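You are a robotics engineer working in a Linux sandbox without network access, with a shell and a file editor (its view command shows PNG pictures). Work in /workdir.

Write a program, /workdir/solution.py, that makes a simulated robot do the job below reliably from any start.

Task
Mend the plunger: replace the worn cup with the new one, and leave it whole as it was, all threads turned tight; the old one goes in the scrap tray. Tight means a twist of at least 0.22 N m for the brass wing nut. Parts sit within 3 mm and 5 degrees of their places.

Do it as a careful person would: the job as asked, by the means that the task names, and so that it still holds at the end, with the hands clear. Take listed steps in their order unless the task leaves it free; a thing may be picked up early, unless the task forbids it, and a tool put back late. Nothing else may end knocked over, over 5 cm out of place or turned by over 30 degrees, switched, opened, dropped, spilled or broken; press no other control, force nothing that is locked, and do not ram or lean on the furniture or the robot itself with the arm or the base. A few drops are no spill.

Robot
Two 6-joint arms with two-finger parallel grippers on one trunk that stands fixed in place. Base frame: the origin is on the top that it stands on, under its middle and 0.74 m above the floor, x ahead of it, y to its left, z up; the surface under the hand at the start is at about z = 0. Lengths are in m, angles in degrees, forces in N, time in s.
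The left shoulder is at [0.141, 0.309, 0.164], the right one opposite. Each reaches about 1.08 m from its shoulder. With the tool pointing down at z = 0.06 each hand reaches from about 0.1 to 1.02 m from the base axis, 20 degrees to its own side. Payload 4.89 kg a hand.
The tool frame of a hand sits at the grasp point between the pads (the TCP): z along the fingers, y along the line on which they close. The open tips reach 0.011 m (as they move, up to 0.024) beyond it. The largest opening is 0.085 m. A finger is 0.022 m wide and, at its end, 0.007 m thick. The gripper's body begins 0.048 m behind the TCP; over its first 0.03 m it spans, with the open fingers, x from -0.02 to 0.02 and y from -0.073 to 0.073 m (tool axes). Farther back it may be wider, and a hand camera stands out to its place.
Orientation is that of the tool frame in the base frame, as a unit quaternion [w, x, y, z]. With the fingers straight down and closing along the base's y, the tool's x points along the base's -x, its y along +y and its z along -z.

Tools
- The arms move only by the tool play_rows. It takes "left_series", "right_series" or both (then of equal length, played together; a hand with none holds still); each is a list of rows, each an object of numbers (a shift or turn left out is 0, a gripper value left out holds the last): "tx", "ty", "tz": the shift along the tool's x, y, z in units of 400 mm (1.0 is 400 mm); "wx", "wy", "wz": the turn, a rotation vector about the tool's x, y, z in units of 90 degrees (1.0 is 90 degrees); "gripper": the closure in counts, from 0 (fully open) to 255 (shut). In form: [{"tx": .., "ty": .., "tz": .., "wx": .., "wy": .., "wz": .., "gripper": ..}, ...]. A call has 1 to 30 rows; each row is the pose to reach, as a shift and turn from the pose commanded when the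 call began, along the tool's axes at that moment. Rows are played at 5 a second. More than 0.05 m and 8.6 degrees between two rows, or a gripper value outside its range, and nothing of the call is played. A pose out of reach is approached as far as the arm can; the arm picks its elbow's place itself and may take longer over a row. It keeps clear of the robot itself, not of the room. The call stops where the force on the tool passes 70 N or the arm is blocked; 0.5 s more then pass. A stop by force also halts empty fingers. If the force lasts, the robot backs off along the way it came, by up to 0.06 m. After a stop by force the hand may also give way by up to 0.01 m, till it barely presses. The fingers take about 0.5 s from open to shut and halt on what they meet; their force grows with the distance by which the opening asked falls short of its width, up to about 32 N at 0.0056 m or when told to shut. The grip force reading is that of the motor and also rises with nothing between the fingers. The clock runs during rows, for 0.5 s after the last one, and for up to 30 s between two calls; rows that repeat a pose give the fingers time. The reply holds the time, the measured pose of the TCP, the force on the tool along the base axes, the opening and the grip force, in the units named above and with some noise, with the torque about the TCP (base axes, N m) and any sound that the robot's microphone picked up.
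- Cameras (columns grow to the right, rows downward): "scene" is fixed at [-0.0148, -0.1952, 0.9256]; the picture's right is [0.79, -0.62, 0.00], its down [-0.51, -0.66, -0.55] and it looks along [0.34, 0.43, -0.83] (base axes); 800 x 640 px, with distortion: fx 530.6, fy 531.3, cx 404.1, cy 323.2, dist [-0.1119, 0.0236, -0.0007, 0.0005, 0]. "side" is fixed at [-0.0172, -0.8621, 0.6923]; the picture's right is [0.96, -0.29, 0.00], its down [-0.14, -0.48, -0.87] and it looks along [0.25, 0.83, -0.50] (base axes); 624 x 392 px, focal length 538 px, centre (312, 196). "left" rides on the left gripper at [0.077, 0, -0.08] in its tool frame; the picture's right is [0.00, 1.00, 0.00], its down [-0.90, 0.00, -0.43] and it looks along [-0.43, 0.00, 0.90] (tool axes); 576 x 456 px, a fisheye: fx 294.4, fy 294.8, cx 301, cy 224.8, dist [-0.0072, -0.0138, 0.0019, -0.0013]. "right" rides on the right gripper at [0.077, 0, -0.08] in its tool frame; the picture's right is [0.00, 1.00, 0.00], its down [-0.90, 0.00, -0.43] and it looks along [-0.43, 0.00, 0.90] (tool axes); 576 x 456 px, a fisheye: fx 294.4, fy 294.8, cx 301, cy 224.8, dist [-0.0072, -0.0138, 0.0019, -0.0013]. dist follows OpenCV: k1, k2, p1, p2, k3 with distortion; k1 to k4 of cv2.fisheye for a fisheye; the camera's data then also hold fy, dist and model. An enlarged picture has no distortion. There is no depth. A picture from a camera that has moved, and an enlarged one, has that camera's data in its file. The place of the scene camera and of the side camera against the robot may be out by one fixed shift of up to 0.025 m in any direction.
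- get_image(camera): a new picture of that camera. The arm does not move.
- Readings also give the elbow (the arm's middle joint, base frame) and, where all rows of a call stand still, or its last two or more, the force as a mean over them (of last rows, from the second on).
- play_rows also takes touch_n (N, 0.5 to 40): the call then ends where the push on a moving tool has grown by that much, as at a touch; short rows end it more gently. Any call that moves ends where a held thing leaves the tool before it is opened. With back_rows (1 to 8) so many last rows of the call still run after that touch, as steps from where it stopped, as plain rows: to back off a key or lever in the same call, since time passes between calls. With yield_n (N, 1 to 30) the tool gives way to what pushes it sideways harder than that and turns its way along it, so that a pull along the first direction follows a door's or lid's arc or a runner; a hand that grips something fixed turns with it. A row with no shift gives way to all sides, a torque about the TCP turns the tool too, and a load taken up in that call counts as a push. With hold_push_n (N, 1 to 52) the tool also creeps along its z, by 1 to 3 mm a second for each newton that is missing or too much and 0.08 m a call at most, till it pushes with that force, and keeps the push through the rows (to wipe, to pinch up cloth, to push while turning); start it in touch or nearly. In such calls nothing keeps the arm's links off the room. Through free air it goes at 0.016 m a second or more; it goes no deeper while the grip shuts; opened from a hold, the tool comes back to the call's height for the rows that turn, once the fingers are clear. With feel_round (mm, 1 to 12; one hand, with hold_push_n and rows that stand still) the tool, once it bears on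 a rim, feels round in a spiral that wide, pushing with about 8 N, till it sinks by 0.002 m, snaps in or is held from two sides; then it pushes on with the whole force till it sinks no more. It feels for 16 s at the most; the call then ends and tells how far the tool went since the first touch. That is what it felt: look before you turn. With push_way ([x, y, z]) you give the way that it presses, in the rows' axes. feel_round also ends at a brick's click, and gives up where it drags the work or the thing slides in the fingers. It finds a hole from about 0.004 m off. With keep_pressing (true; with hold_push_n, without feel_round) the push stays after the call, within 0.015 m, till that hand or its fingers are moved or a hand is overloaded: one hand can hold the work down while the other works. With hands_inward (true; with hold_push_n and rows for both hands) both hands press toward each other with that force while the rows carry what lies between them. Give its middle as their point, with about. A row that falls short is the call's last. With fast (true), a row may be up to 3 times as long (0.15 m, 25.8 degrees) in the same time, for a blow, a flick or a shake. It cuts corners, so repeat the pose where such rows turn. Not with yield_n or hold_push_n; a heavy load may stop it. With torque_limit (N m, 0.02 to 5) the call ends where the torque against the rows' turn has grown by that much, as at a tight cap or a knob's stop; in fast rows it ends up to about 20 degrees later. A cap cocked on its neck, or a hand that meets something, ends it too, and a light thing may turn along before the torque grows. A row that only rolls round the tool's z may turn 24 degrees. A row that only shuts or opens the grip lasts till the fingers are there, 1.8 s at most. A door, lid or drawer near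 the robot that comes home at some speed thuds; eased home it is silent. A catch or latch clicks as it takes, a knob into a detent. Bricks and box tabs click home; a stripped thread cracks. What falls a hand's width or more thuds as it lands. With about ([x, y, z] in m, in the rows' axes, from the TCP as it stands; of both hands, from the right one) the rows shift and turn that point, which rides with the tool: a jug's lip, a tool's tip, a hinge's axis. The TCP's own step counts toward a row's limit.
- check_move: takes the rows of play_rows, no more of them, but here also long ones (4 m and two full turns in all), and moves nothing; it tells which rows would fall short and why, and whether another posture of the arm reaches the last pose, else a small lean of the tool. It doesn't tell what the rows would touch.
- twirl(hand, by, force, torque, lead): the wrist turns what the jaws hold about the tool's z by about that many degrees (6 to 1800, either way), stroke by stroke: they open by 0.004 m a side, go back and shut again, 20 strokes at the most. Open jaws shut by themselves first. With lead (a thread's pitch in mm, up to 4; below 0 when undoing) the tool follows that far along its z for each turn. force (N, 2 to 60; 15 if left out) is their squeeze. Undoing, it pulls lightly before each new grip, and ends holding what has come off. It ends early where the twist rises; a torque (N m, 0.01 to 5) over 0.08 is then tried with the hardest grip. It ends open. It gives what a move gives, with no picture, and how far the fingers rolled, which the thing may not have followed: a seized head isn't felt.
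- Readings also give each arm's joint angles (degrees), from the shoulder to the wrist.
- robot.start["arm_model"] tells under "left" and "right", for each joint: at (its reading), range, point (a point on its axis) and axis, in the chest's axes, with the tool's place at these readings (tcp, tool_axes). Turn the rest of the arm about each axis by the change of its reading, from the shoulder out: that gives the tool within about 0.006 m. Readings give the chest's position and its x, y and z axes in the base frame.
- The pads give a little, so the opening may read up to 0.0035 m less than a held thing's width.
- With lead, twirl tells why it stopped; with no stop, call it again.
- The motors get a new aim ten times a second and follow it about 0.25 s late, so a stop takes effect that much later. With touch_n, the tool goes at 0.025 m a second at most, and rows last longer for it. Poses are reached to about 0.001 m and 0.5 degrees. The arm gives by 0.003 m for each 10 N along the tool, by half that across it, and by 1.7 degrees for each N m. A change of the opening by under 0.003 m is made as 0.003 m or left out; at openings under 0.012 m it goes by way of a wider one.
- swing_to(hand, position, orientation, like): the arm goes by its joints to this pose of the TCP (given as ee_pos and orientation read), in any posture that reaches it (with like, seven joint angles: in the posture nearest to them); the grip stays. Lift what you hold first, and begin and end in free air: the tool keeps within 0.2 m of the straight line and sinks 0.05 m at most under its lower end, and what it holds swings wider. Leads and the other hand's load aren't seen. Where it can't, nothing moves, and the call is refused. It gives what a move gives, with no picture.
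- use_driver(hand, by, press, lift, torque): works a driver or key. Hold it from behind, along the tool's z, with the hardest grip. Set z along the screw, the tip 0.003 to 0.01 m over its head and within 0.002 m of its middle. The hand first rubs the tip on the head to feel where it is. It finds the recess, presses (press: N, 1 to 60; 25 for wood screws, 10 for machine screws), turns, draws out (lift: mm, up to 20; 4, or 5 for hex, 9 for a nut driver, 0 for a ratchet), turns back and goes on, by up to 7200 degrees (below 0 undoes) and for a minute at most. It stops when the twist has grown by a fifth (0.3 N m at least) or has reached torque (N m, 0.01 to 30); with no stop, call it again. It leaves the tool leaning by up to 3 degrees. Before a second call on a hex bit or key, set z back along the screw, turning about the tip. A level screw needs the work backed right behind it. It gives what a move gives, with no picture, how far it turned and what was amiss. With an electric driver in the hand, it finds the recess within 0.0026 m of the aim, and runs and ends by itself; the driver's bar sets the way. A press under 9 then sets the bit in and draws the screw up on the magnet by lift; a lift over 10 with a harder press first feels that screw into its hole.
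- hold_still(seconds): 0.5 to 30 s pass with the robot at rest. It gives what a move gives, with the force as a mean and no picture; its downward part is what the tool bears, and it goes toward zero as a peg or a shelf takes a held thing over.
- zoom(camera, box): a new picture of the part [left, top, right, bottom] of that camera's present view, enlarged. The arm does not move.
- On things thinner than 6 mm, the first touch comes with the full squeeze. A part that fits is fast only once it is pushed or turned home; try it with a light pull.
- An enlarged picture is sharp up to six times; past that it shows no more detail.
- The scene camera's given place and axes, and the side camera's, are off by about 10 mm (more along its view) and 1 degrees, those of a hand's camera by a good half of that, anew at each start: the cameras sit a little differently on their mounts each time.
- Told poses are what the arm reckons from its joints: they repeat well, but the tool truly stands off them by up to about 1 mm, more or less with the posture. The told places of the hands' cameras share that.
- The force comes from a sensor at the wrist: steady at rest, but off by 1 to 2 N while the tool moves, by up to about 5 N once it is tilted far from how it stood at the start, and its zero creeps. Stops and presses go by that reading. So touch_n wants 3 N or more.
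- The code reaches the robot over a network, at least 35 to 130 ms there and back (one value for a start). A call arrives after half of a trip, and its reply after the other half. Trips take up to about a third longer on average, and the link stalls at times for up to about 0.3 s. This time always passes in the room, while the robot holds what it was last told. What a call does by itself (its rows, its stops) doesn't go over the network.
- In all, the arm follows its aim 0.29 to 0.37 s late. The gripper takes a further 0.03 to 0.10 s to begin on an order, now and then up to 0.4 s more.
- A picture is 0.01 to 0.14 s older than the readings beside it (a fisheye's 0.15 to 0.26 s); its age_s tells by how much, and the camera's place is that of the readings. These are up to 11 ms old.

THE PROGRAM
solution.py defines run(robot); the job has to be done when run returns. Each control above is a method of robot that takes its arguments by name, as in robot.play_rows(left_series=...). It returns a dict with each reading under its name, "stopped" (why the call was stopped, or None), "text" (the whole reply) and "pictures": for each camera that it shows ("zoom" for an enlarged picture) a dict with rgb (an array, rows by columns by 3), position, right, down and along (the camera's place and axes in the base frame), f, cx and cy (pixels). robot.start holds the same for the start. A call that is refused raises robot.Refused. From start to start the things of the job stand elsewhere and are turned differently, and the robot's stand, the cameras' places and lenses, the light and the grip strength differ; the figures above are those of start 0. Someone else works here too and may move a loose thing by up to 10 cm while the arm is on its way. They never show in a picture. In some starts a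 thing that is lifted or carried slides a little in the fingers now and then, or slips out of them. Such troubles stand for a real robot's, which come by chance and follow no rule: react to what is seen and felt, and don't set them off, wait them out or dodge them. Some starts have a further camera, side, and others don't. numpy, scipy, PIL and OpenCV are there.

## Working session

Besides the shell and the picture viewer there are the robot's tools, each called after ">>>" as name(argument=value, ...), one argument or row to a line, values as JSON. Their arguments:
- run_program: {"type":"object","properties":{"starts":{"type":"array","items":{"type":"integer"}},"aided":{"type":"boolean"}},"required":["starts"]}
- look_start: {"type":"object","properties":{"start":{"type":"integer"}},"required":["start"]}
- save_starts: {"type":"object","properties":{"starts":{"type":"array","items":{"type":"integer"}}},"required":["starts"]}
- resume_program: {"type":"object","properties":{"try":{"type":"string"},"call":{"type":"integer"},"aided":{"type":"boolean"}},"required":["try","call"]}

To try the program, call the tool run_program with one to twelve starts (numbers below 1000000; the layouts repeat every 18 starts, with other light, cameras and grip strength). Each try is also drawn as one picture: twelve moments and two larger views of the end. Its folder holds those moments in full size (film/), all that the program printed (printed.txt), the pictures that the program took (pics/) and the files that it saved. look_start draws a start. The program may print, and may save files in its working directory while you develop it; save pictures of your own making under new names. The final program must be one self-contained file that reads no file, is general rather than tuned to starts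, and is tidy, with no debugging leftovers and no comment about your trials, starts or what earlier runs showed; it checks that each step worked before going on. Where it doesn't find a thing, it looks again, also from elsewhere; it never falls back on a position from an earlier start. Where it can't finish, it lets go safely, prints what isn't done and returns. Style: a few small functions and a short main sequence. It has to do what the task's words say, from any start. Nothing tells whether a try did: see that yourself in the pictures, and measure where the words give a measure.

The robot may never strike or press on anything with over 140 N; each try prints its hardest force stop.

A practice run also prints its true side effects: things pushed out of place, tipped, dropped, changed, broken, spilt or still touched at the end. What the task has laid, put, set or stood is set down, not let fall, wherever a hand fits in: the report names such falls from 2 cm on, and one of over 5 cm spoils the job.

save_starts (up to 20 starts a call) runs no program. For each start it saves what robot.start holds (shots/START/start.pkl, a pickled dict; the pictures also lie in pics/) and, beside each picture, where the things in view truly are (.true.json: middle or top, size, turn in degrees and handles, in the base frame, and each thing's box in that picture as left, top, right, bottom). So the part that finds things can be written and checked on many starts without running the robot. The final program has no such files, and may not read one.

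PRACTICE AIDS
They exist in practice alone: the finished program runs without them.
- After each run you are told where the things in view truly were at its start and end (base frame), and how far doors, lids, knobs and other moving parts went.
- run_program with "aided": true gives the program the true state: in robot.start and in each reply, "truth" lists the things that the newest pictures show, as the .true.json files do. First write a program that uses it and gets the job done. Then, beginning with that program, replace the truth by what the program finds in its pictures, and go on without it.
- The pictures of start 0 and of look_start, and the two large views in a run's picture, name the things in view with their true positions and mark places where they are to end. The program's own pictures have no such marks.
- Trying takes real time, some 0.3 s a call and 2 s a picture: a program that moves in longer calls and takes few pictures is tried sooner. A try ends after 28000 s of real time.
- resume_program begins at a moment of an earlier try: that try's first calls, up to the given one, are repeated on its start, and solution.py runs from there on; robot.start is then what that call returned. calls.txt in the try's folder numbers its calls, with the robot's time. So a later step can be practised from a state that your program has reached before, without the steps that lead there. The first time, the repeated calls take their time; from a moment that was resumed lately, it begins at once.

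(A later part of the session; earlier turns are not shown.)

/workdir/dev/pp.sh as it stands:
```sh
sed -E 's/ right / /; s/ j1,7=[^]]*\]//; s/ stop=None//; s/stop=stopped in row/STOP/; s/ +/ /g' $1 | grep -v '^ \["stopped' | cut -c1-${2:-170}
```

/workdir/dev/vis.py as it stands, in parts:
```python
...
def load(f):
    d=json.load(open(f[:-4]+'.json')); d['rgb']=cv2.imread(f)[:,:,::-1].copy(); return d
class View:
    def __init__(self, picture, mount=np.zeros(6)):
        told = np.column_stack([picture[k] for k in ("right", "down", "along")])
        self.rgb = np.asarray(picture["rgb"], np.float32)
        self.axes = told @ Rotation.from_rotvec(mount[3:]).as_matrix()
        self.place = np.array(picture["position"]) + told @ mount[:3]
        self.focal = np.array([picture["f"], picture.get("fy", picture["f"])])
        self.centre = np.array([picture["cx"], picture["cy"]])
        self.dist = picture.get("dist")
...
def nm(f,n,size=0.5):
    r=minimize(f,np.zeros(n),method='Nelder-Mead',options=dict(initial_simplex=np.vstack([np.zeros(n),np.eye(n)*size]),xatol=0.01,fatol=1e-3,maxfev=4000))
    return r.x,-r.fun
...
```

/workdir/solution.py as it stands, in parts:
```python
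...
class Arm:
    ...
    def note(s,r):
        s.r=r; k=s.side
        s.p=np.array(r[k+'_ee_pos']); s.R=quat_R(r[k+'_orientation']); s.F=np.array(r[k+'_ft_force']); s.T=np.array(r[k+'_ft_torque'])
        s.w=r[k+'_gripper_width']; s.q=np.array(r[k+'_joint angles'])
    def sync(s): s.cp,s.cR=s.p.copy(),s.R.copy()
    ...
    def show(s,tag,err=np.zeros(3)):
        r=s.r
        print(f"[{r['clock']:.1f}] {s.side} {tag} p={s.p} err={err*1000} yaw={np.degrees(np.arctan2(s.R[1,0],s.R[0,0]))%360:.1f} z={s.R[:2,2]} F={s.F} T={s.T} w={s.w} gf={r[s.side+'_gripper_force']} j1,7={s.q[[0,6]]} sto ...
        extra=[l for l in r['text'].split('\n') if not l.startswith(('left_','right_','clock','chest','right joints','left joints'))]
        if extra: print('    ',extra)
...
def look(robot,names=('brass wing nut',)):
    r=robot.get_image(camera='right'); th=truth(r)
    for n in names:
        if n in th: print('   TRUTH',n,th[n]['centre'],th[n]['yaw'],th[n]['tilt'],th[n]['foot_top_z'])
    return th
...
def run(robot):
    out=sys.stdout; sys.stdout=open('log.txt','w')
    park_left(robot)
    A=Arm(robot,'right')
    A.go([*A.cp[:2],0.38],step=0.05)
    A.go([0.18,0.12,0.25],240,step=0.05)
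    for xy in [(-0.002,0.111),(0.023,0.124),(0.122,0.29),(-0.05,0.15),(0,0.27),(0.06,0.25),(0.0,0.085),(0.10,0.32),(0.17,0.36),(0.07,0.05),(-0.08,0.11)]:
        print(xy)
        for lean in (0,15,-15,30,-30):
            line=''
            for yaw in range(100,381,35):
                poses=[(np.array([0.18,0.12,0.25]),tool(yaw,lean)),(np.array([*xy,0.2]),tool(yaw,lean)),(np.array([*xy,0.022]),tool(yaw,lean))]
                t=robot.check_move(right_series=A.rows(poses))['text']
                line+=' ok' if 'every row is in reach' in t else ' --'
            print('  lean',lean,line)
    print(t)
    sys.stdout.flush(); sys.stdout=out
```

View /tmp/a.png

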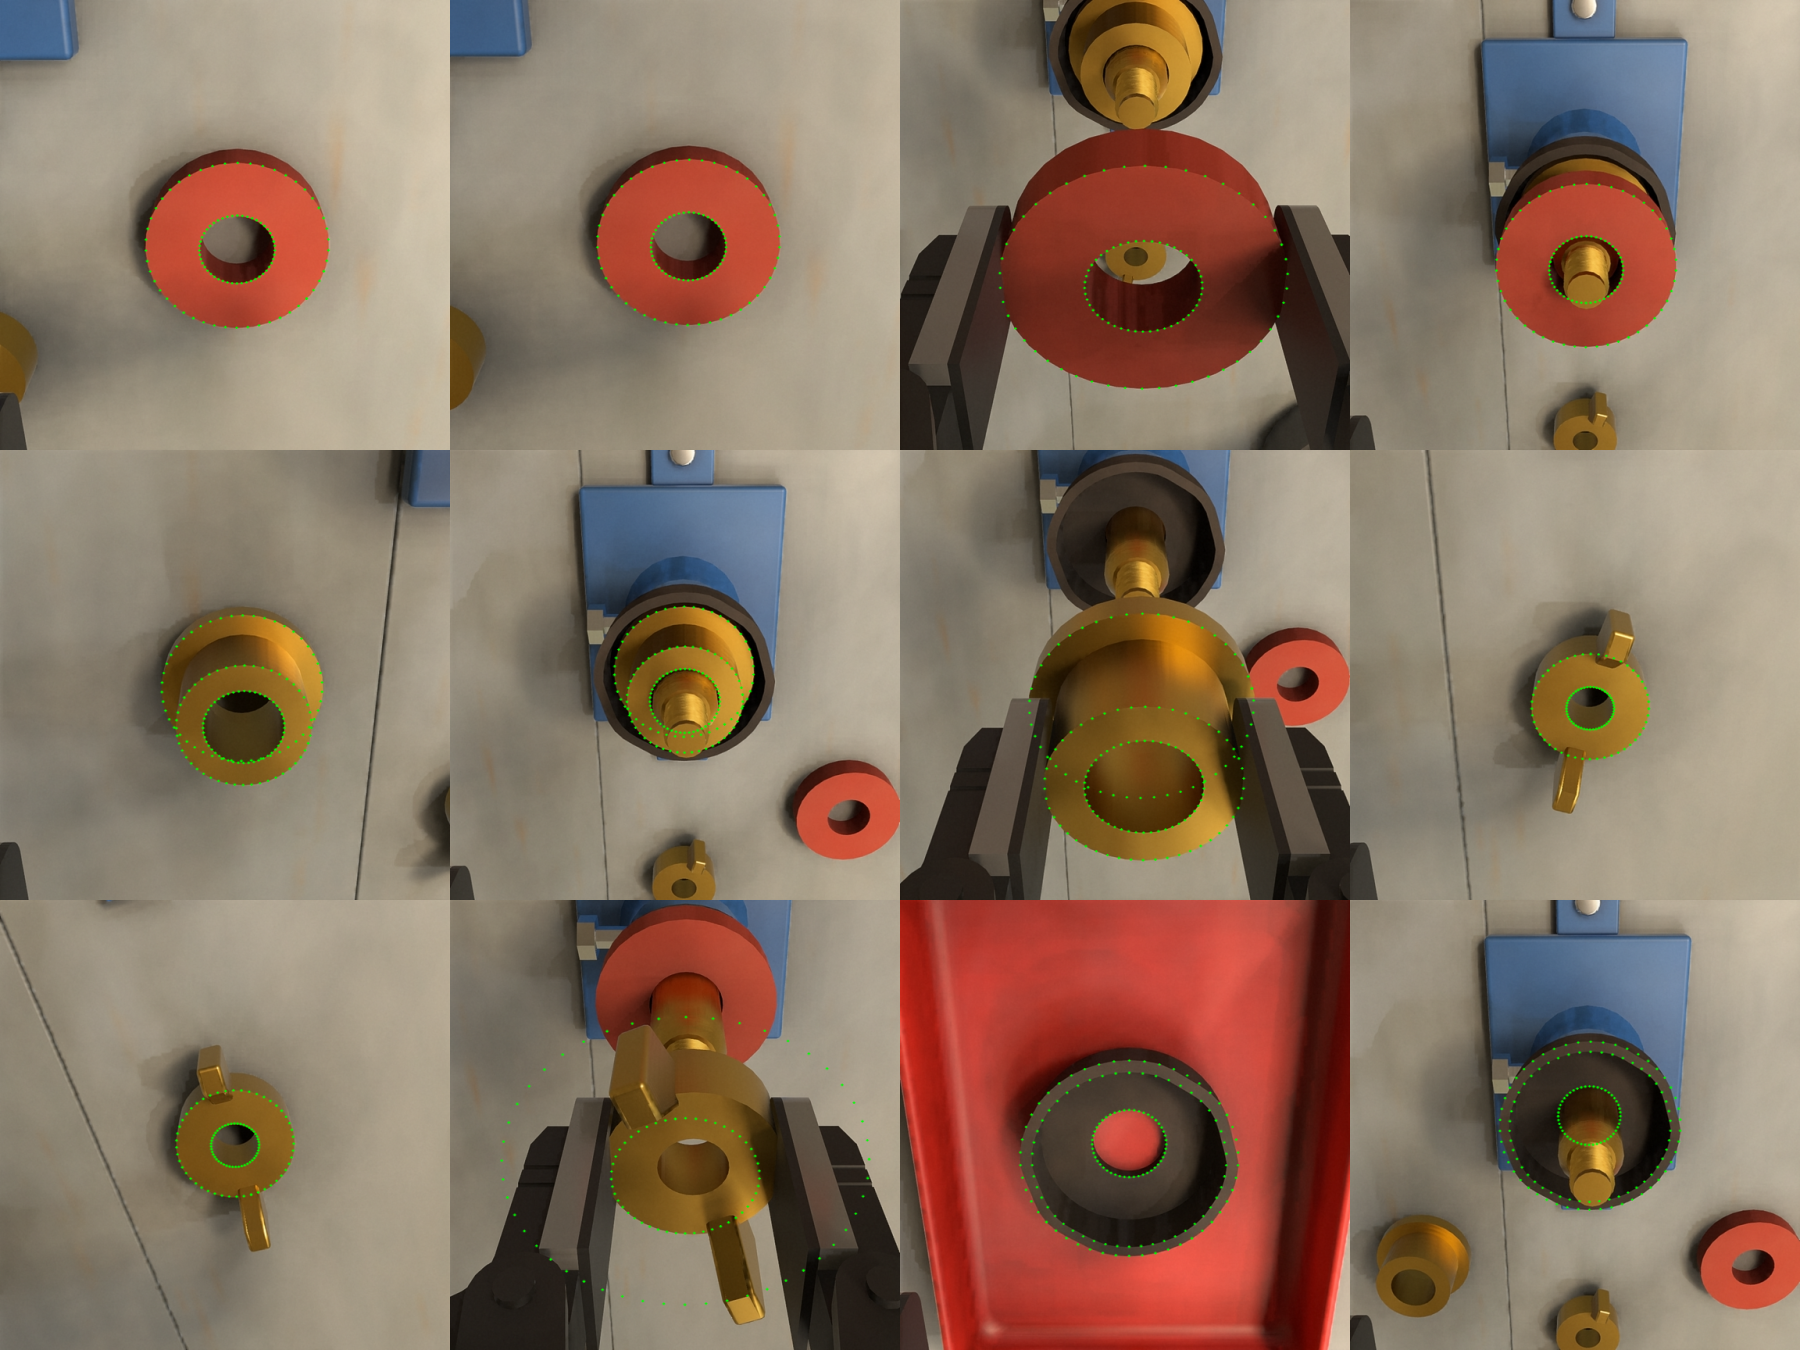

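```bash
cd /workdir; sed -n '/^def run/,$p' runs/006_start8/solution.py | tail -32; bash dev/pp.sh runs/006_start8/printed.txt 200 | grep -v "head pan" | sed -n '/0.145\] 112/,$p' | awk 'NR<16 || NR>75' | sed -E 's/p=\[[^ ]+ [^ ]+ /z=[/; s/ z=\[[^]]*\] F/ F/' | cut -c1-150 | tail -95
```

```text
def run(robot):
    A=Arm(robot,'right'); P=np.array([0.22,0.1])
    A.cR=down(270)
    for name,xy,yaw,zg,zs in (('new cup',[0.328,0.009],270,0.0215,0.066),('brass follower',[0.3,0.2],270,0.0385,0.070),('red valve ring',[0.14,0.2],270,0.022,0.098),('brass wing nut',[0.219,0.241],253,0.0265,0.11)):
        A.go([*xy,0.18],yaw,grip=0); A.go([*xy,0.10]); look(robot,[name]); zm(robot,215)
        A.go([*xy,zg]); A.grip(0); look(robot,[name]); zm(robot,280)
        A.go([*xy,zg+0.135]); A.go([*P,zg+0.132],270); settle(A,[*P,zg+0.132]); look(robot,[name]); zm(robot,280)
        A.go(A.cp+[0,0,zs-0.132-0.005],step=0.005,touch_n=5,tag='touch'); A.still()
        print('bottom at',A.p[2]-zg)
        if name=='brass wing nut': break
        A.grip(0.075 if 'foll' not in name else 0.05); A.go([*P,0.19]); look(robot,[name]); zm(robot,215)
    A.go(A.cp-[0,0,0.0015],tag='press')
    for s in range(14):
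        if s<2 or s>9:
            for k in range(4):
                r=roll(A,-45,-0.00022,per=5 if s>10 else 15,torque_limit=0.15)
                if r['stopped']: break
        else: r=roll(A,-180,-0.00088,torque_limit=0.15)
        if s in (0,1,5) or r['stopped']: look(robot)
        if r['stopped']: break
        z=A.p[2]
        A.go([*A.cp[:2],z],grip=counts(0.07)); roll(A,180); A.grip(0)
    A.still()
    for k in range(25):
        roll(A,-1,tag='tight'); A.still()
        if A.T[2]>0.32: break
    look(robot); zm(robot,280)
 ['stops so far: 1, the hardest at 70 N']
[407.6] roll z=[0.1421] err=[-0.6 1.1 0.24] yaw=179.7 F=[-1.9 4.7 0.1] T=[-0.11 0.05 0.03] w=0.0297 gf=44.2
 ['stops so far: 1, the hardest at 70 N']
[408.9] roll z=[0.1418] err=[-0.4 1.6 0.16] yaw=134.9 F=[-0.5 3.5 -0.2] T=[0.02 0.24 0.03] w=0.0297 gf=43.7
 ['stops so far: 1, the hardest at 70 N']
[410.3] roll z=[0.1416] err=[0.1 1.8 0.18] yaw=89.8 F=[ 1.4 5.8 -0.9] T=[0.01 0.09 0.02] w=0.0297 gf=43.4
 ['stops so far: 1, the hardest at 70 N']
[412.0] go z=[0.1416] err=[0. 0.4 0. ] yaw=89.7 F=[ 0.9 0.7 -0.2] T=[-0.09 0.16 -0.01] w=0.0697 gf=0.0
 ['stops so far: 1, the hardest at 70 N']
[414.4] roll z=[0.1416] err=[0. 0.5 0. ] yaw=269.8 F=[0.9 0.5 0.1] T=[-0.06 0.14 0. ] w=0.0697 gf=0.0
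 ['stops so far: 1, the hardest at 70 N']
[416.4] grip z=[0.142 ] err=[0.2 0.6 0.4] yaw=269.9 F=[1.2 0.1 0.1] T=[ 0. 0.16 -0.01] w=0.0297 gf=43.2
 ['stops so far: 1, the hardest at 70 N']
[418.9] roll z=[0.1418] err=[-0.2 0.8 0.42] yaw=224.9 F=[ 0.1 0.7 -0.1] T=[-0.08 0.05 0.04] w=0.0297 gf=43.0
 ['stops so far: 1, the hardest at 70 N']
[421.5] roll z=[0.1418] err=[-0.5 1.4 0.64] yaw=179.9 F=[-1.6 3.5 -0.5] T=[-0.02 0.08 0.02] w=0.0297 gf=43.6
 ['stops so far: 1, the hardest at 70 N']
[424.0] roll z=[0.1415] err=[-0.4 1.8 0.56] yaw=135.0 F=[-1.7 3.4 -0.3] T=[-0.04 0.03 0.03] w=0.0297 gf=43.3
 ['stops so far: 1, the hardest at 70 N']
[426.6] roll z=[0.1413] err=[-0.1 1.9 0.58] yaw=90.0 F=[1.3 5.1 0.4] T=[0.04 0.1 0.03] w=0.0297 gf=43.0
 ['stops so far: 1, the hardest at 70 N']
[428.3] go z=[0.1416] err=[0.2 0.7 0.3] yaw=90.0 F=[0.6 0.4 0.2] T=[-0.04 0.1 0. ] w=0.07 gf=0.1
 ['stops so far: 1, the hardest at 70 N']
[430.7] roll z=[0.1416] err=[0.1 0.7 0.3] yaw=270.0 F=[0.6 0.5 0.2] T=[-0.06 0.1 -0.01] w=0.07 gf=0.1
 ['stops so far: 1, the hardest at 70 N']
[432.7] grip z=[0.1418] err=[0.3 0.8 0.5] yaw=270.0 F=[ 0.7 0.3 -0.1] T=[-0.03 0.13 -0.02] w=0.0297 gf=43.1
 ['stops so far: 1, the hardest at 70 N']
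[435.3] roll z=[0.1416] err=[-0.2 0.9 0.52] yaw=224.9 F=[0. 0.6 0.1] T=[-0.02 0.06 0.04] w=0.0297 gf=43.3
 ['stops so far: 1, the hardest at 70 N']
[437.1] roll z=[0.1415] err=[-0.3 1.1 0.64] yaw=200.0 F=[-0.1 1.4 0.4] T=[-0.11 0.09 -0.22] w=0.0297 gf=43.3 STOP 7 (right hand): the torque grew by t
 ['stops so far: 1, the hardest at 70 N', 'stopped in row 7 (right hand): the torque grew by the amount asked; the commanded pose is now the measured 
 TRUTH brass wing nut [0.22, 0.1, 0.123] 43.0 0 [0.11, 0.136]
[438.2] still z=[0.1415] err=[0. 0. 0.] yaw=200.6 F=[0.5 0.7 0.3] T=[-0.07 0.12 -0.22] w=0.0297 gf=43.2
 ['stops so far: 1, the hardest at 70 N']
[439.2] tight z=[0.1415] err=[0. 0. 0.] yaw=200.5 F=[0.4 0. 0. ] T=[0. 0.09 0.21] w=0.0297 gf=42.9
 ['stops so far: 1, the hardest at 70 N']
[440.2] still z=[0.1415] err=[0. 0. 0.] yaw=200.5 F=[0.6 0.3 0.5] T=[-0.04 0.09 0.18] w=0.0297 gf=42.7
 ['stops so far: 1, the hardest at 70 N']
[441.2] tight z=[0.1414] err=[-0.2 -0.1 -0.1] yaw=199.3 F=[ 0.5 -0.4 -0.5] T=[0.05 0.07 0.21] w=0.0297 gf=43.2
 ['stops so far: 1, the hardest at 70 N']
[442.2] still z=[0.1414] err=[-0.2 -0.1 -0.1] yaw=199.3 F=[ 0.1 -0.4 -0.5] T=[0.06 0.03 0.2 ] w=0.0297 gf=42.8
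 ['stops so far: 1, the hardest at 70 N']
[443.2] tight z=[0.1414] err=[-0.2 -0.1 -0.1] yaw=198.4 F=[ 0.7 0.2 -0.2] T=[-0.01 0.11 0.23] w=0.0297 gf=43.2
 ['stops so far: 1, the hardest at 70 N']
[444.2] still z=[0.1414] err=[-0.2 -0.1 -0.1] yaw=198.3 F=[0.3 0. 0. ] T=[-0.01 0.05 0.23] w=0.0297 gf=43.2
 ['stops so far: 1, the hardest at 70 N']
[445.1] tight z=[0.1414] err=[-0.2 -0.1 -0.1] yaw=197.4 F=[ 0.3 -0.1 0.2] T=[0.02 0.05 0.25] w=0.0297 gf=43.2
 ['stops so far: 1, the hardest at 70 N']
[446.2] still z=[0.1414] err=[-0.2 -0.1 -0.1] yaw=197.2 F=[ 0.4 -0.2 -0.2] T=[0.02 0.06 0.21] w=0.0297 gf=43.0
 ['stops so far: 1, the hardest at 70 N']
[447.1] tight z=[0.1414] err=[-0.2 0. -0.1] yaw=196.3 F=[0.8 0.6 0. ] T=[-0.07 0.13 0.25] w=0.0297 gf=43.0
 ['stops so far: 1, the hardest at 70 N']
[448.2] still z=[0.1414] err=[-0.2 -0.1 -0.1] yaw=196.2 F=[ 1. 0.3 -0.2] T=[-0.03 0.13 0.24] w=0.0297 gf=43.4
 ['stops so far: 1, the hardest at 70 N']
[449.1] tight z=[0.1413] err=[-0.2 0. -0.2] yaw=195.7 F=[ 0.7 0.1 -0.4] T=[0. 0.06 0.25] w=0.0297 gf=43.5
 ['stops so far: 1, the hardest at 70 N']
[450.2] still z=[0.1413] err=[-0.3 0. -0.2] yaw=195.6 F=[ 0.4 0.1 -0.2] T=[0.01 0.07 0.23] w=0.0297 gf=43.2
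 ['stops so far: 1, the hardest at 70 N']
[451.1] tight z=[0.1413] err=[-0.3 0. -0.2] yaw=194.6 F=[ 0.9 -0.4 -0.4] T=[0.05 0.14 0.26] w=0.0297 gf=43.4
 ['stops so far: 1, the hardest at 70 N']
[452.1] still z=[0.1413] err=[-0.3 0. -0.2] yaw=194.6 F=[ 0.8 0. -0.6] T=[0.02 0.12 0.26] w=0.0297 gf=43.6
 ['stops so far: 1, the hardest at 70 N']
[453.1] tight z=[0.1413] err=[-0.3 0. -0.2] yaw=193.6 F=[ 0.6 0.2 -0.6] T=[0. 0.08 0.28] w=0.0297 gf=43.1
 ['stops so far: 1, the hardest at 70 N']
[454.1] still z=[0.1413] err=[-0.3 0. -0.2] yaw=193.6 F=[ 0.2 0. -0.1] T=[0.02 0.05 0.24] w=0.0297 gf=43.0
 ['stops so far: 1, the hardest at 70 N']
[455.1] tight z=[0.1413] err=[-0.3 0. -0.2] yaw=192.6 F=[ 0.6 0.4 -0.3] T=[-0.04 0.07 0.29] w=0.0297 gf=43.0
 ['stops so far: 1, the hardest at 70 N']
[456.1] still z=[0.1413] err=[-0.3 0. -0.2] yaw=192.5 F=[0.2 0.3 0. ] T=[-0.04 0.03 0.27] w=0.0297 gf=43.3
 ['stops so far: 1, the hardest at 70 N']
[457.1] tight z=[0.1413] err=[-0.3 0. -0.2] yaw=191.5 F=[ 0.9 -0.1 0.3] T=[0.02 0.13 0.28] w=0.0297 gf=43.4
 ['stops so far: 1, the hardest at 70 N']
[458.1] still z=[0.1413] err=[-0.3 0. -0.2] yaw=191.5 F=[ 0.9 0. -0.5] T=[0.01 0.13 0.24] w=0.0297 gf=43.0
 ['stops so far: 1, the hardest at 70 N']
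[459.1] tight z=[0.1413] err=[-0.3 0. -0.2] yaw=190.6 F=[ 1. -0.6 -0.3] T=[0.1 0.13 0.29] w=0.0297 gf=42.9
 ['stops so far: 1, the hardest at 70 N']
[460.1] still z=[0.1413] err=[-0.3 0. -0.2] yaw=190.6 F=[ 1.4 -0.3 -0.4] T=[0.06 0.19 0.28] w=0.0297 gf=43.4
 ['stops so far: 1, the hardest at 70 N']
[461.0] tight z=[0.1413] err=[-0.3 0. -0.2] yaw=189.5 F=[1. 0.4 0. ] T=[-0.04 0.15 0.29] w=0.0297 gf=43.4
 ['stops so far: 1, the hardest at 70 N']
[462.1] still z=[0.1413] err=[-0.3 0. -0.2] yaw=189.4 F=[ 1.1 0.2 -0.1] T=[-0.02 0.16 0.27] w=0.0297 gf=42.8
 ['stops so far: 1, the hardest at 70 N']
[463.0] tight z=[0.1413] err=[-0.3 0. -0.2] yaw=188.4 F=[0.2 0.2 0.2] T=[-0.03 0.04 0.29] w=0.0297 gf=43.0
 ['stops so far: 1, the hardest at 70 N']
[464.1] still z=[0.1413] err=[-0.3 0. -0.2] yaw=188.4 F=[0.1 0.5 0.2] T=[-0.06 0.04 0.28] w=0.0297 gf=43.2
 ['stops so far: 1, the hardest at 70 N']
[465.0] tight z=[0.1413] err=[-0.4 0.1 -0.2] yaw=187.3 F=[ 0.6 -0.3 0.3] T=[0.04 0.1 0.28] w=0.0297 gf=43.4
 ['stops so far: 1, the hardest at 70 N']
[466.1] still z=[0.1413] err=[-0.4 0.1 -0.2] yaw=187.3 F=[0.2 0.2 0.4] T=[-0.01 0.05 0.27] w=0.0297 gf=43.4
 ['stops so far: 1, the hardest at 70 N']
[467.0] tight z=[0.1413] err=[-0.4 0.1 -0.2] yaw=186.7 F=[0. 0. 0.3] T=[-0.01 0.01 0.46] w=0.0297 gf=43.5
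 ['stops so far: 1, the hardest at 70 N']
[468.0] still z=[0.1413] err=[-0.4 0.1 -0.2] yaw=186.7 F=[-0.4 0.3 -0.1] T=[-0.03 -0.05 0.46] w=0.0297 gf=43.4
 ['stops so far: 1, the hardest at 70 N']
 TRUTH brass wing nut [0.22, 0.1, 0.123] 30.0 0 [0.11, 0.136]
```

```bash
cd /workdir; python3 - <<'E'
import cv2,numpy as np
ims=[]
for k in (0,5):
    im=cv2.imread(f'shots/{k}/pics/000_side.png'); ims.append(cv2.resize(im,None,fx=1.5,fy=1.5,interpolation=cv2.INTER_CUBIC))
cv2.imwrite('/tmp/a.png',np.hstack(ims))
E
ls runs/005_start8/film
```

```text
00_0s.png
01_21s.png
02_38s.png
03_61s.png
04_78s.png
05_94s.png
06_113s.png
07_134s.png
08_160s.png
09_201s.png
10_238s.png
11_260s.png
```

View /tmp/a.png

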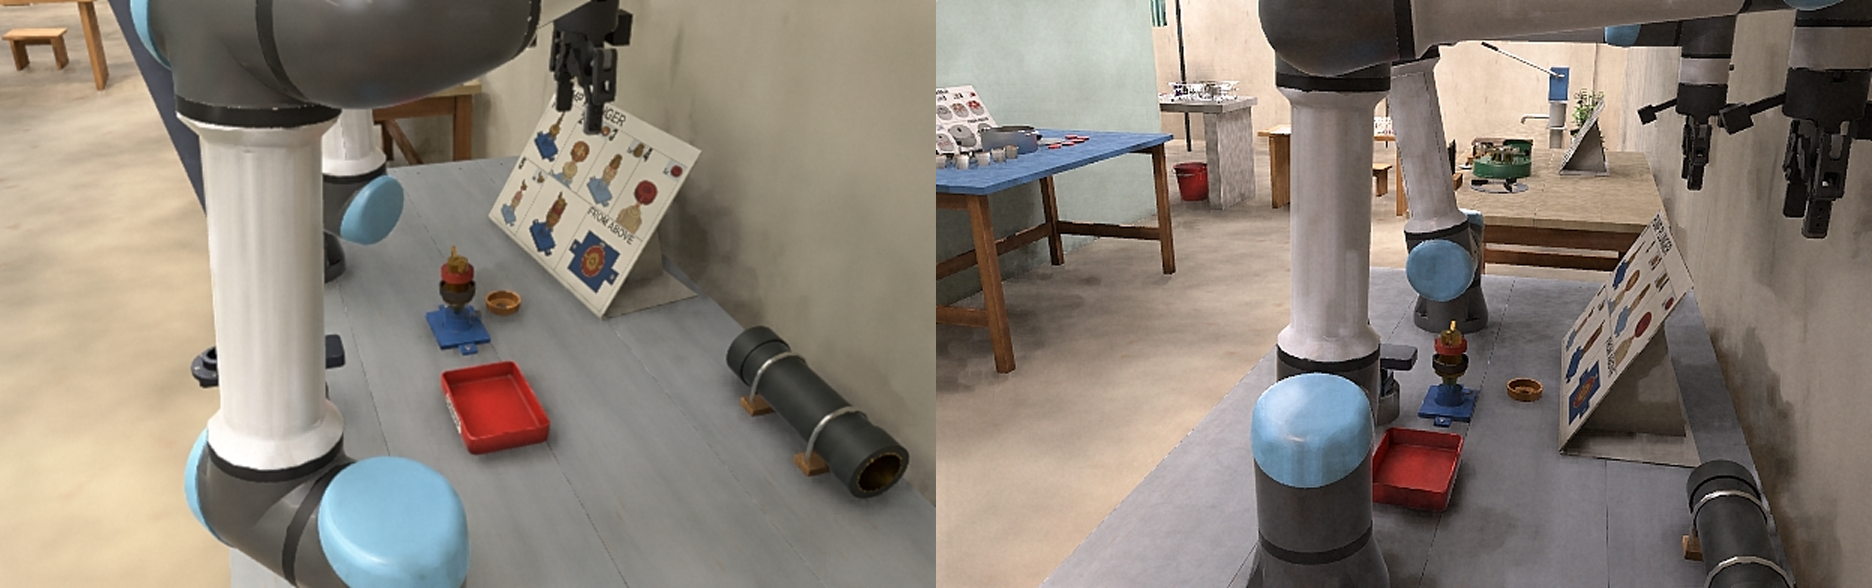

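```bash
cd /workdir; cat > dev/core.py <<'E'
"""Mend the pump plunger: take it apart, scrap the worn cup and build it up with the new one.

The right arm does the work and looks with its hand camera; the left arm is parked aside.
Lengths are in m, angles in degrees. A pose is (x, y, z, yaw, lean): the TCP, the heading of
the tool's x and the lean about its y. A part's foot is the middle of its underside.
"""
from collections import namedtuple
from itertools import combinations, product

import cv2
import numpy as np
from scipy.optimize import least_squares, minimize
from scipy.spatial import cKDTree
from scipy.spatial.transform import Rotation

# edges: circles seen from above, as (radius, height over the foot); width: between the jaws;
# shut: the opening asked to hold it; tips: the fingertips over the foot; seat: its foot on the stem.
Part = namedtuple("Part", "name colour edges radius height width shut tips seat")
CUP_EDGES = ((0.0285, 0.017), (0.01025, 0.004), (0.02545, 0.017))
WORN_CUP = Part("worn cup", "dark", CUP_EDGES, 0.0285, 0.017, 0.057, 0.050, 0.0022, 0.066)
NEW_CUP = WORN_CUP._replace(name="new cup", colour="tan")
FOLLOWER = Part("follower", "brass", ((0.017, 0.028), (0.01025, 0.028), (0.0225, 0.0065)),
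                0.0225, 0.028, 0.034, 0.0, 0.014, 0.070)
RING = Part("valve ring", "red", ((0.025, 0.012), (0.01025, 0.012)),
            0.025, 0.012, 0.050, 0.045, 0.0017, 0.098)
NUT = Part("wing nut", "brass", ((0.016, 0.014), (0.0065, 0.014)),
           0.027, 0.026, 0.030, 0.0, 0.003, 0.110)
MARK = NUT._replace(edges=NUT.edges + ((0.0052, 0.014), (0.025, 0.0)))  # with stem end and ring

STEM_TOP, PITCH, TIGHT = 0.124, 0.00175, 0.32
WING_ASKEW = 22.5  # the jaws meet flats of the nut's hub at this angle to its wings
TRAY_SIZE, TRAY_RIM, TRAY_FLOOR = np.array([0.11, 0.15]), 0.03, 0.004
LEAFLET_WIDTH, LEAFLET_HEIGHT, LEAFLET_SLOPE = 0.42, 0.265, np.tan(np.radians(30))
HUES = {"red": (-20, 14), "tan": (14, 32), "brass": (32, 62), "blue": (195, 245)}

TRAVEL = 0.2  # at this height the hand and its load pass over the plunger
YAWS, LEANS = np.arange(105, 376, 15), (0, 15, 30, -15)
LOOKOUTS = np.array([(0.19, -0.04, 0.36, 180, 0), (0.19, 0.08, 0.36, 180, 0),
                     (0.19, 0.20, 0.36, 180, 0), (0.16, 0.18, 0.33, 330, 0),
                     (0.22, -0.08, 0.33, 330, 0), (0.34, -0.05, 0.38, 220, 0)])
UP = np.array([0.0, 0.0, 1.0])


class Setback(Exception):
    """A step went wrong and may be tried again."""


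class Unfinished(Exception):
    """The job cannot be brought to its end."""


# ---------------------------------------------------------------- moving

def tool_axes(yaw, lean):
    return Rotation.from_euler("ZXY", [yaw, 180, lean], degrees=True).as_matrix()


def between(start, goal, step, turn):
    """Evenly spaced poses from start to goal, at most step and turn apart."""
    change = goal - start
    count = int(np.ceil(max(np.linalg.norm(change[:3]) / step, np.hypot(*change[3:]) / turn, 1)))
    return [start + change * (k + 1) / count for k in range(count)]


def grip_pose(part, foot, yaw, lean):
    """The pose whose fingertips close on the part."""
    reach = np.interp(part.width, [0.032, 0.050, 0.057], [0.0234, 0.0208, 0.0193])
    tips = foot + UP * (part.tips + 0.011 * abs(np.sin(np.radians(lean))))
    return np.array([*(tips - reach * tool_axes(yaw, lean)[:, 2]), yaw, lean])


def clearance(pose, gap, obstacles):
    """The least distance from points to the hand, taken as boxes: tips, fingers, body, camera."""
    low = np.array([[-0.011, 0, -0.015], [-0.014, 0, -0.04], [-0.02, 0, -0.08],
                    [-0.04, 0, -0.25], [0.03, 0, -0.115]])
    high = np.array([[0.011, gap / 2 + 0.008, 0.022], [0.014, gap / 2 + 0.022, -0.008],
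                     [0.02, 0.073, -0.035], [0.04, 0.06, -0.075], [0.105, 0.025, -0.06]])
    points = (obstacles - pose[:3]) @ tool_axes(*pose[3:])
    points[:, 1] = np.abs(points[:, 1])
    return np.linalg.norm(points[:, None] - np.clip(points[:, None], low, high), axis=2).min()


class Arm:
    """An arm with its last readings and the pose that it was last told."""

    def __init__(self, robot, side):
        self.robot, self.side = robot, side
        self.base = np.array(robot.start["arm_model"][side]["point"][0][:2])
        self.pose = np.array([0, 0, 0, 180, 0.0])
        self.held = None
        self.note(robot.start, halted=True)

    def note(self, reply, halted):
        self.position, self.force, self.torque, self.joints, self.gap, turn = (
            np.array(reply[f"{self.side}_{key}"]) for key in
            ("ee_pos", "ft_force", "ft_torque", "joint angles", "gripper_width", "orientation"))
        self.axes = Rotation.from_quat(np.roll(turn, -1)).as_matrix()
        if halted:
            yaw = np.degrees(np.arctan2(self.axes[0, 1], -self.axes[1, 1]))
            yaw += 360 * round((self.pose[3] - yaw) / 360)
            self.pose = np.array([*self.position, yaw, self.pose[4]])
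            self.told_axes = self.axes

    def rows(self, poses):
        rows = []
        for pose in poses:
            shift = (pose[:3] - self.pose[:3]) @ self.told_axes / 0.4
            turn = Rotation.from_matrix(self.told_axes.T @ tool_axes(*pose[3:])).as_rotvec()
            rows.append(dict(zip(("tx", "ty", "tz", "wx", "wy", "wz"),
                                 [*shift.tolist(), *(turn / (np.pi / 2)).tolist()])))
        return rows

    def play(self, rows, goal, **options):
        """Play rows that end at goal. Returns whether they were cut short."""
        reply = self.robot.play_rows(**{f"{self.side}_series": rows}, **options)
        halted = bool(reply["stopped"]) or "out of reach" in reply["text"]
        self.pose = (self.pose + goal) / 2 if halted else goal
        self.told_axes = tool_axes(*goal[3:])
        self.note(reply, halted)
        if halted:
            self.pose[4] = round(np.degrees(np.arcsin(self.axes[2, 0])) / 5) * 5
        if self.held and (self.gap < self.held.shut + 0.001 or "left the tool" in reply["text"]):
            part, self.held = self.held, None
            raise Setback(f"the {part.name} slipped out of the fingers")
        return halted

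    def move(self, goal):
        """Go straight through free air and come to rest."""
        poses = between(self.pose, np.array(goal, float), 0.045, 8)
        poses += poses[-1:] * 2
        for first in range(0, len(poses), 20):
            stretch = poses[first:first + 20]
            if self.play(self.rows(stretch), stretch[-1]):
                raise Setback("the arm was held up on its way")

    def shift(self, by):
        self.move(self.pose + [*by, 0, 0])

    def rise(self, z=TRAVEL):
        if self.pose[2] < z - 0.001:
            self.shift(UP * (z - self.pose[2]))

    def feel(self, by, touch=4):
        """Go slowly by that shift. Returns whether a touch ended the move."""
        poses = between(self.pose, self.pose + [*by, 0, 0], 0.005, 8)
        return any(self.play(self.rows(poses[k:k + 30]), poses[k:k + 30][-1], touch_n=touch)
                   for k in range(0, len(poses), 30))

    def roll(self, by, lead=0.0, rate=22.5, **options):
        """Turn an upright tool about its z, rising by lead in a turn. Returns whether it was stopped."""
        count = int(np.ceil(abs(by) / rate))
        rise = lead * by / 360
        rows = [dict(wz=-by * k / count / 90, tz=-rise * k / count / 0.4) for k in range(1, count + 1)]
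        return self.play(rows, self.pose + [0, 0, rise, by, 0], **options)

    def grip(self, gap):
        row = dict(self.rows([self.pose])[0], gripper=float(np.clip(255 * (1 - gap / 0.085), 0, 255)))
        return self.play([row], self.pose)

    def release(self, gap):
        self.held = None
        self.grip(gap)

    def route(self, goal):
        """Corners of the way to goal: up, across and down, turning at the end with more room."""
        level = max(TRAVEL, self.pose[2], goal[2])
        start, end = np.array([self.pose, goal], float)
        start[2] = end[2] = level
        room = [min(np.linalg.norm(p[:2]), np.linalg.norm(p[:2] - self.base * [1, -1]))
                for p in (start, end)]
        corner = [*start[:3], *end[3:]] if room[0] >= room[1] else [*end[:3], *start[3:]]
        return [start, np.array(corner), end, np.array(goal, float)]

    def reaches(self, goal):
        corners = [self.pose] + self.route(goal)
        poses = [p for a, b in zip(corners, corners[1:]) for p in between(a, b, 0.5, 45)]
        reply = self.robot.check_move(**{f"{self.side}_series": self.rows(poses)})
        return "every row is in reach" in reply["text"]

    def travel(self, goal):
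        for corner in self.route(goal):
            change = corner - self.pose
            if abs(change[3]) > 20 and corner[4] == self.pose[4] == 0:
                self.roll(change[3])
            if np.abs(change).max() > 0.0005:
                self.move(corner)


def park_left_arm(robot):
    """Swing the left arm round its base, out of the right arm's way."""
    arm = Arm(robot, "left")
    arm.rise(0.45)
    out = arm.pose[:2] - arm.base
    heading = np.degrees(np.arctan2(out[1], out[0]))
    swing = np.linspace([heading, np.linalg.norm(out)], [115, 0.42], 29)[1:]
    poses = [np.array([*(arm.base + r * tool_axes(a, 0)[:2, 0]), arm.pose[2],
                       arm.pose[3] + a - heading, 0]) for a, r in swing]
    arm.play(arm.rows(poses), poses[-1])


# ---------------------------------------------------------------- seeing

Blob = namedtuple("Blob", "middle area points")


class View:
    """A picture and its camera. mount is the camera's true shift and turn from its told place."""

    def __init__(self, picture, mount):
        told = np.column_stack([picture[key] for key in ("right", "down", "along")])
        self.picture = picture
        self.axes = told @ Rotation.from_rotvec(mount[3:]).as_matrix()
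        self.place = picture["position"] + told @ mount[:3]
        self.focal = np.array([picture["f"], picture.get("fy", picture["f"])])
        self.centre = np.array([picture["cx"], picture["cy"]])
        self.fisheye = [*picture["dist"][::-1], 1] if picture.get("model") == "fisheye" else None

    def pixels(self, points):
        seen = (points - self.place) @ self.axes
        scale = 1 / seen[..., 2:]
        if self.fisheye:
            off = np.linalg.norm(seen[..., :2], axis=-1, keepdims=True) + 1e-9
            angle = np.arctan2(off, seen[..., 2:])
            scale = angle * np.polyval(self.fisheye, angle ** 2) / off
        return seen[..., :2] * scale * self.focal + self.centre

    def rays(self, pixels):
        """Directions in which pixels of the fisheye look."""
        flat = (np.array(pixels) - self.centre) / self.focal
        angle = off = np.linalg.norm(flat, axis=1, keepdims=True) + 1e-9
        for _ in range(6):
            angle = off / np.polyval(self.fisheye, angle ** 2)
        return np.hstack([flat / off * np.sin(angle), np.cos(angle)]) @ self.axes.T

    def mask(self, colour, grey):
        """Pixels of a colour, with the light's cast (the table's grey) taken out."""
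        rgb = (cv2.GaussianBlur(np.float32(self.picture["rgb"]), (0, 0), 0.8) + 8) / grey
        hue, saturation, value = cv2.split(cv2.cvtColor(np.float32(rgb), cv2.COLOR_RGB2HSV))
        if colour == "dark":
            return np.float32((value < 0.6) & (saturation < 0.4))
        low, high = HUES[colour]
        return np.float32(((hue - low) % 360 < high - low) & (saturation > 0.35))

    def blobs(self, colour, grey, z):
        """Patches of a colour, as they would lie over the table at height z."""
        cell = 0.002
        x, y = np.mgrid[-0.16:0.6:cell, -0.4:0.5:cell]
        plane = np.dstack([x, y, np.full_like(x, z)])
        found = np.uint8(sample(self.mask(colour, grey), self.pixels(plane))[..., 0] > 0.5)
        found = cv2.morphologyEx(found, cv2.MORPH_OPEN, np.ones((3, 3), np.uint8))
        count, labels = cv2.connectedComponents(found)
        patches = (plane[labels == k] for k in range(1, count))
        return [Blob(p.mean(0), len(p) * cell ** 2, p) for p in patches if len(p) > 40]


def sample(image, pixels):
    values = cv2.remap(image, np.float32(pixels), None, cv2.INTER_LINEAR)
    return values.reshape(*pixels.shape[:2], -1)


def circle(radius, height, count=48):
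    angles = np.linspace(0, 2 * np.pi, count, endpoint=False)
    return np.column_stack([radius * np.cos(angles), radius * np.sin(angles), [height] * count])


def table_grey(picture):
    rgb = picture["rgb"].reshape(-1, 3) + 8.0
    return np.median(rgb[rgb.min(1) > 70], axis=0)


def edge_meter(view, part, blur):
    """Gives a function that tells, for feet of the part, how clearly each of its edge points shows."""
    smooth = cv2.GaussianBlur(np.log(np.float32(view.picture["rgb"]) + 30), (0, 0), blur)
    slopes = np.array([cv2.Sobel(smooth, -1, 1, 0), cv2.Sobel(smooth, -1, 0, 1)])
    slopes /= 2.5 * np.median(np.sqrt((slopes ** 2).sum((0, 3))))
    points = np.vstack([circle(*edge) for edge in part.edges])
    onward = points + 0.01 * np.cross(UP, points)

    def meter(feet):
        pixels = view.pixels(feet[:, None] + points)
        way = view.pixels(feet[:, None] + onward) - pixels
        way /= np.linalg.norm(way, axis=2, keepdims=True)
        du, dv = sample(slopes[0], pixels), sample(slopes[1], pixels)
        across = ((du * way[..., 1:] - dv * way[..., :1]) ** 2).sum(2)
        along = ((du * way[..., :1] + dv * way[..., 1:]) ** 2).sum(2)
        return np.log((1 + across) / (1 + 4 * along))
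    return meter


def fit_edges(view, part, guess, reach, depth):
    """The foot of the upright part within reach and depth of guess, or None if its edges don't show."""
    ray = (guess - view.place) / (guess - view.place)[2]
    sideways, deeper = np.arange(-reach, reach, 0.0008), np.arange(-depth, depth + 1e-6, 0.003)
    feet = np.array([guess + (x, y, 0) + d * ray for x, y, d in product(sideways, sideways, deeper)])
    rough, fine = edge_meter(view, part, 2.5), edge_meter(view, part, 1.3)
    scores = np.concatenate([rough(some).mean(1) for some in np.array_split(feet, 20)])
    foot = feet[scores.argmax()]
    simplex = foot + np.vstack([np.zeros(3), 0.0005 * np.eye(3)])
    foot = minimize(lambda f: -fine(f[None]).mean(), foot, method="Nelder-Mead",
                    options=dict(initial_simplex=simplex, xatol=1e-5, fatol=1e-3)).x
    shown = (fine(foot[None]) > 1).reshape(len(part.edges), -1).mean(1)
    return foot if shown.min() > 0.3 and shown.mean() > 0.55 else None


def wing_heading(view, grey, foot):
    """The direction of the nut's wings."""
    wings = np.hstack([circle(side * r, h, 180)[:, None] for side in (1, -1)
                       for r, h in ((0.019, 0.017), (0.021, 0.019), (0.023, 0.021), (0.025, 0.024))])
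    brass = sample(view.mask("brass", grey), view.pixels(foot + wings)).mean((1, 2))
    best = np.flatnonzero(brass > brass.max() - 0.15)
    return np.angle(np.exp(1j * np.radians(4 * best)).sum(), deg=True) / 2


def solve_mount(sights):
    """The camera's mount and the nut's foot, from sights (picture, foot in the camera's axes)."""
    def misfit(unknown):
        errors = [unknown[:3] / 0.008, unknown[3:6] / 0.01]
        for picture, seen in sights:
            view = View(picture, unknown[:6])
            error = ([*unknown[6:], NUT.seat] - view.place) @ view.axes - seen
            errors.append((error - 0.7 * seen * (error @ seen) / (seen @ seen)) / 0.0002)
        return np.concatenate(errors)
    found = least_squares(misfit, np.zeros(8), x_scale=0.01, loss="soft_l1").x
    return found[:6], np.array([*found[6:], NUT.seat])


def raised_points(views):
    """Points above the table, triangulated from features that two views share."""
    sift = cv2.SIFT_create(contrastThreshold=0.02)
    seen = [(view, *sift.detectAndCompute(np.ascontiguousarray(view.picture["rgb"]), None))
            for view in views]
    points = [np.zeros((0, 3))]
    for (a, keys_a, marks_a), (b, keys_b, marks_b) in combinations(seen, 2):
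        pairs = [m for m, n in cv2.BFMatcher().knnMatch(marks_a, marks_b, k=2)
                 if m.distance < 0.8 * n.distance]
        rays_a = a.rays([keys_a[m.queryIdx].pt for m in pairs])
        rays_b = b.rays([keys_b[m.trainIdx].pt for m in pairs])
        across, apart = np.cross(rays_a, rays_b), b.place - a.place
        sine = np.linalg.norm(across, axis=1) + 1e-9
        far = (np.cross(apart, rays_b) * across).sum(1) / sine ** 2
        good = (sine > 0.1) & (np.abs(across @ apart) / sine < 0.004)
        points.append((a.place + rays_a * far[:, None])[good])
    points = np.vstack(points)
    return points[(points[:, 2] > 0.015) & (points[:, 2] < LEAFLET_HEIGHT)]


def find_leaflet(views):
    """Points all over the leaflet's sloping face; none if it isn't seen."""
    points, best = raised_points(views), (20, None, None, None)
    for heading in range(-80, 81):
        back, side = tool_axes(heading, 0).T[:2]
        lower_edge = points @ back - points[:, 2] * LEAFLET_SLOPE
        for on in np.abs(lower_edge - lower_edge[::5, None]) < 0.005:
            if on.sum() > best[0]:
                best = on.sum(), heading, lower_edge[on].mean(), points[on] @ side
    _, heading, edge, spread = best
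    if heading is None:
        return np.zeros((0, 3))
    back, side = tool_axes(heading, 0).T[:2]
    first, last = np.percentile(spread, [2, 98])
    ends = min(first, last - LEAFLET_WIDTH), max(last, first + LEAFLET_WIDTH)
    return np.array([(edge + z * LEAFLET_SLOPE) * back + s * side + z * UP
                     for s in np.arange(*ends, 0.01) for z in np.arange(0, LEAFLET_HEIGHT, 0.01)])


class Eye:
    """The hand camera of an arm."""

    def __init__(self, arm):
        self.arm, self.mount = arm, np.zeros(6)
        self.first = arm.robot.start["pictures"][arm.side], arm.position, arm.axes
        self.grey = table_grey(self.first[0])

    def wide(self):
        picture = self.arm.robot.get_image(camera=self.arm.side)["pictures"][self.arm.side]
        self.grey = table_grey(picture)
        return View(picture, self.mount)

    def close(self, middle, radius):
        """An enlarged picture of what lies within radius of a point; None if that is out of view."""
        picture, position, axes = self.first
        around = (middle + circle(radius, 0) - self.arm.position) @ self.arm.axes
        pixels = View(picture, self.mount).pixels(position + around @ axes.T)
        size = picture["rgb"].shape[1::-1]
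        box = np.clip([pixels.min(0), pixels.max(0)], 0, size).astype(int)
        if (box[1] - box[0] < 0.6 * np.ptp(pixels, axis=0)).any():
            return None
        reply = self.arm.robot.zoom(camera=self.arm.side, box=box.ravel().tolist())
        return View(reply["pictures"]["zoom"], self.mount)

    def locate(self, part, guess, reach=0.012, depth=0.012):
        """Look closely at the part; its foot, or None. The picture is kept as self.view."""
        self.view = self.close(guess + UP * part.height / 2, part.radius + reach + 0.008)
        return None if self.view is None else fit_edges(self.view, part, guess, reach, depth)


# ---------------------------------------------------------------- what stands where

class Bench:
    """What has been seen of the things on the table."""

    def __init__(self, arm):
        self.arm, self.eye = arm, Eye(arm)
        self.stem = self.tray = None
        self.leaflet = self.stand = self.tray_rim = np.zeros((0, 3))
        self.lying = {}

    def lookouts(self):
        """Wide views, from one place after the other."""
        for pose in LOOKOUTS:
            if self.arm.reaches(pose):
                self.arm.travel(pose)
                yield self.eye.wide()

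    def patches(self, view, colour, z, least, most):
        """Blobs of a fitting area that aren't drawings on the leaflet."""
        drawn = cKDTree(self.leaflet)
        blobs = [b for b in view.blobs(colour, self.eye.grey, z) if least < b.area < most]
        return [b for b in blobs if drawn.query(np.linspace(view.place, view.place + (
            b.middle - view.place) * view.place[2] / (view.place[2] - z), 100))[0].min() > 0.009]

    def survey(self):
        """Find the leaflet and the plunger, calibrate the camera on it, then find tray and new cup."""
        views, nuts = [], []
        for view in self.lookouts():
            views.append(view)
            if len(views) >= 3:
                self.leaflet = find_leaflet(views)
                nuts = [nut for seen in views[::-1] for nut in self.plungers(seen)]
                if nuts and len(self.leaflet):
                    break
        if not nuts:
            raise Setback("the plunger is not to be seen")
        self.calibrate(np.array([*np.median(nuts, axis=0)[:2], NUT.seat]))
        views = [View(view.picture, self.eye.mount) for view in views]
        self.leaflet = find_leaflet(views)
        blue = np.vstack([b.points for view in views for b in view.blobs("blue", self.eye.grey, 0.012)])
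        self.stand = blue[np.linalg.norm((blue - self.stem)[:, :2], axis=1) < 0.08][::10]
        any(self.note_tray(view) for view in views)
        self.find(NEW_CUP)

    def plungers(self, view):
        """Middles of brass nuts that stand over a blue stand."""
        blue = view.mask("blue", self.eye.grey)
        return [b.middle for b in self.patches(view, "brass", STEM_TOP, 0.0005, 0.002)
                if sample(blue, view.pixels((b.middle * [1, 1, 0] + circle(0.035, 0.012))[None])).mean() > 0.25]

    def calibrate(self, foot):
        """Look at the nut from all round and from two heights, to learn the camera's mount."""
        sights = []
        for z, yaw in ((0.22, 180), (0.22, 270), (0.22, 360), (0.16, 360), (0.16, 250), (0.16, 140)):
            self.arm.move([*foot[:2], z, *self.arm.pose[3:]]) if sights else None
            self.arm.travel([*foot[:2], z, yaw, 0]) if not sights else self.arm.roll(yaw - self.arm.pose[3] or 0.01)
            self.arm.move([*foot[:2], z, yaw, 0])
            seen = self.eye.locate(MARK, foot, *((0.018, 0.027) if len(sights) < 2 else (0.005, 0.006)))
            if seen is not None:
                view = self.eye.view
                sights.append((view.picture, (seen - view.place) @ view.axes))
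                self.eye.mount, foot = solve_mount(sights)
        if len(sights) < 4:
            raise Setback("the wing nut cannot be made out")
        self.stem = foot * [1, 1, 0]

    def note_tray(self, view):
        """Take the tray's place from a view that shows it whole."""
        for blob in self.patches(view, "red", TRAY_RIM * 0.8, 0.008, 0.025):
            box = cv2.minAreaRect(np.float32(blob.points[:, :2]))
            if np.abs(np.sort(box[1]) - TRAY_SIZE).max() < 0.015:
                corners = np.column_stack([cv2.boxPoints(box), [TRAY_RIM] * 4])
                self.tray = np.array([*box[0], TRAY_FLOOR])
                self.tray_rim = np.linspace(corners, np.roll(corners, 1, axis=0), 16).reshape(-1, 3)
                return True
        return False

    def find_tray(self):
        if self.tray is not None:
            over = self.tray - 0.07 * tool_axes(self.arm.pose[3], 0)[:, 0]
            pose = [*over[:2], TRAVEL + 0.02, *self.arm.pose[3:]]
            if self.arm.reaches(pose):
                self.arm.travel(pose)
                if self.note_tray(self.eye.wide()):
                    return
        if not any(self.note_tray(view) for view in self.lookouts()):
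            raise Setback("the scrap tray is not to be seen")

    def in_tray(self, foot):
        rim = cv2.convexHull(np.float32(self.tray_rim[:, :2]))
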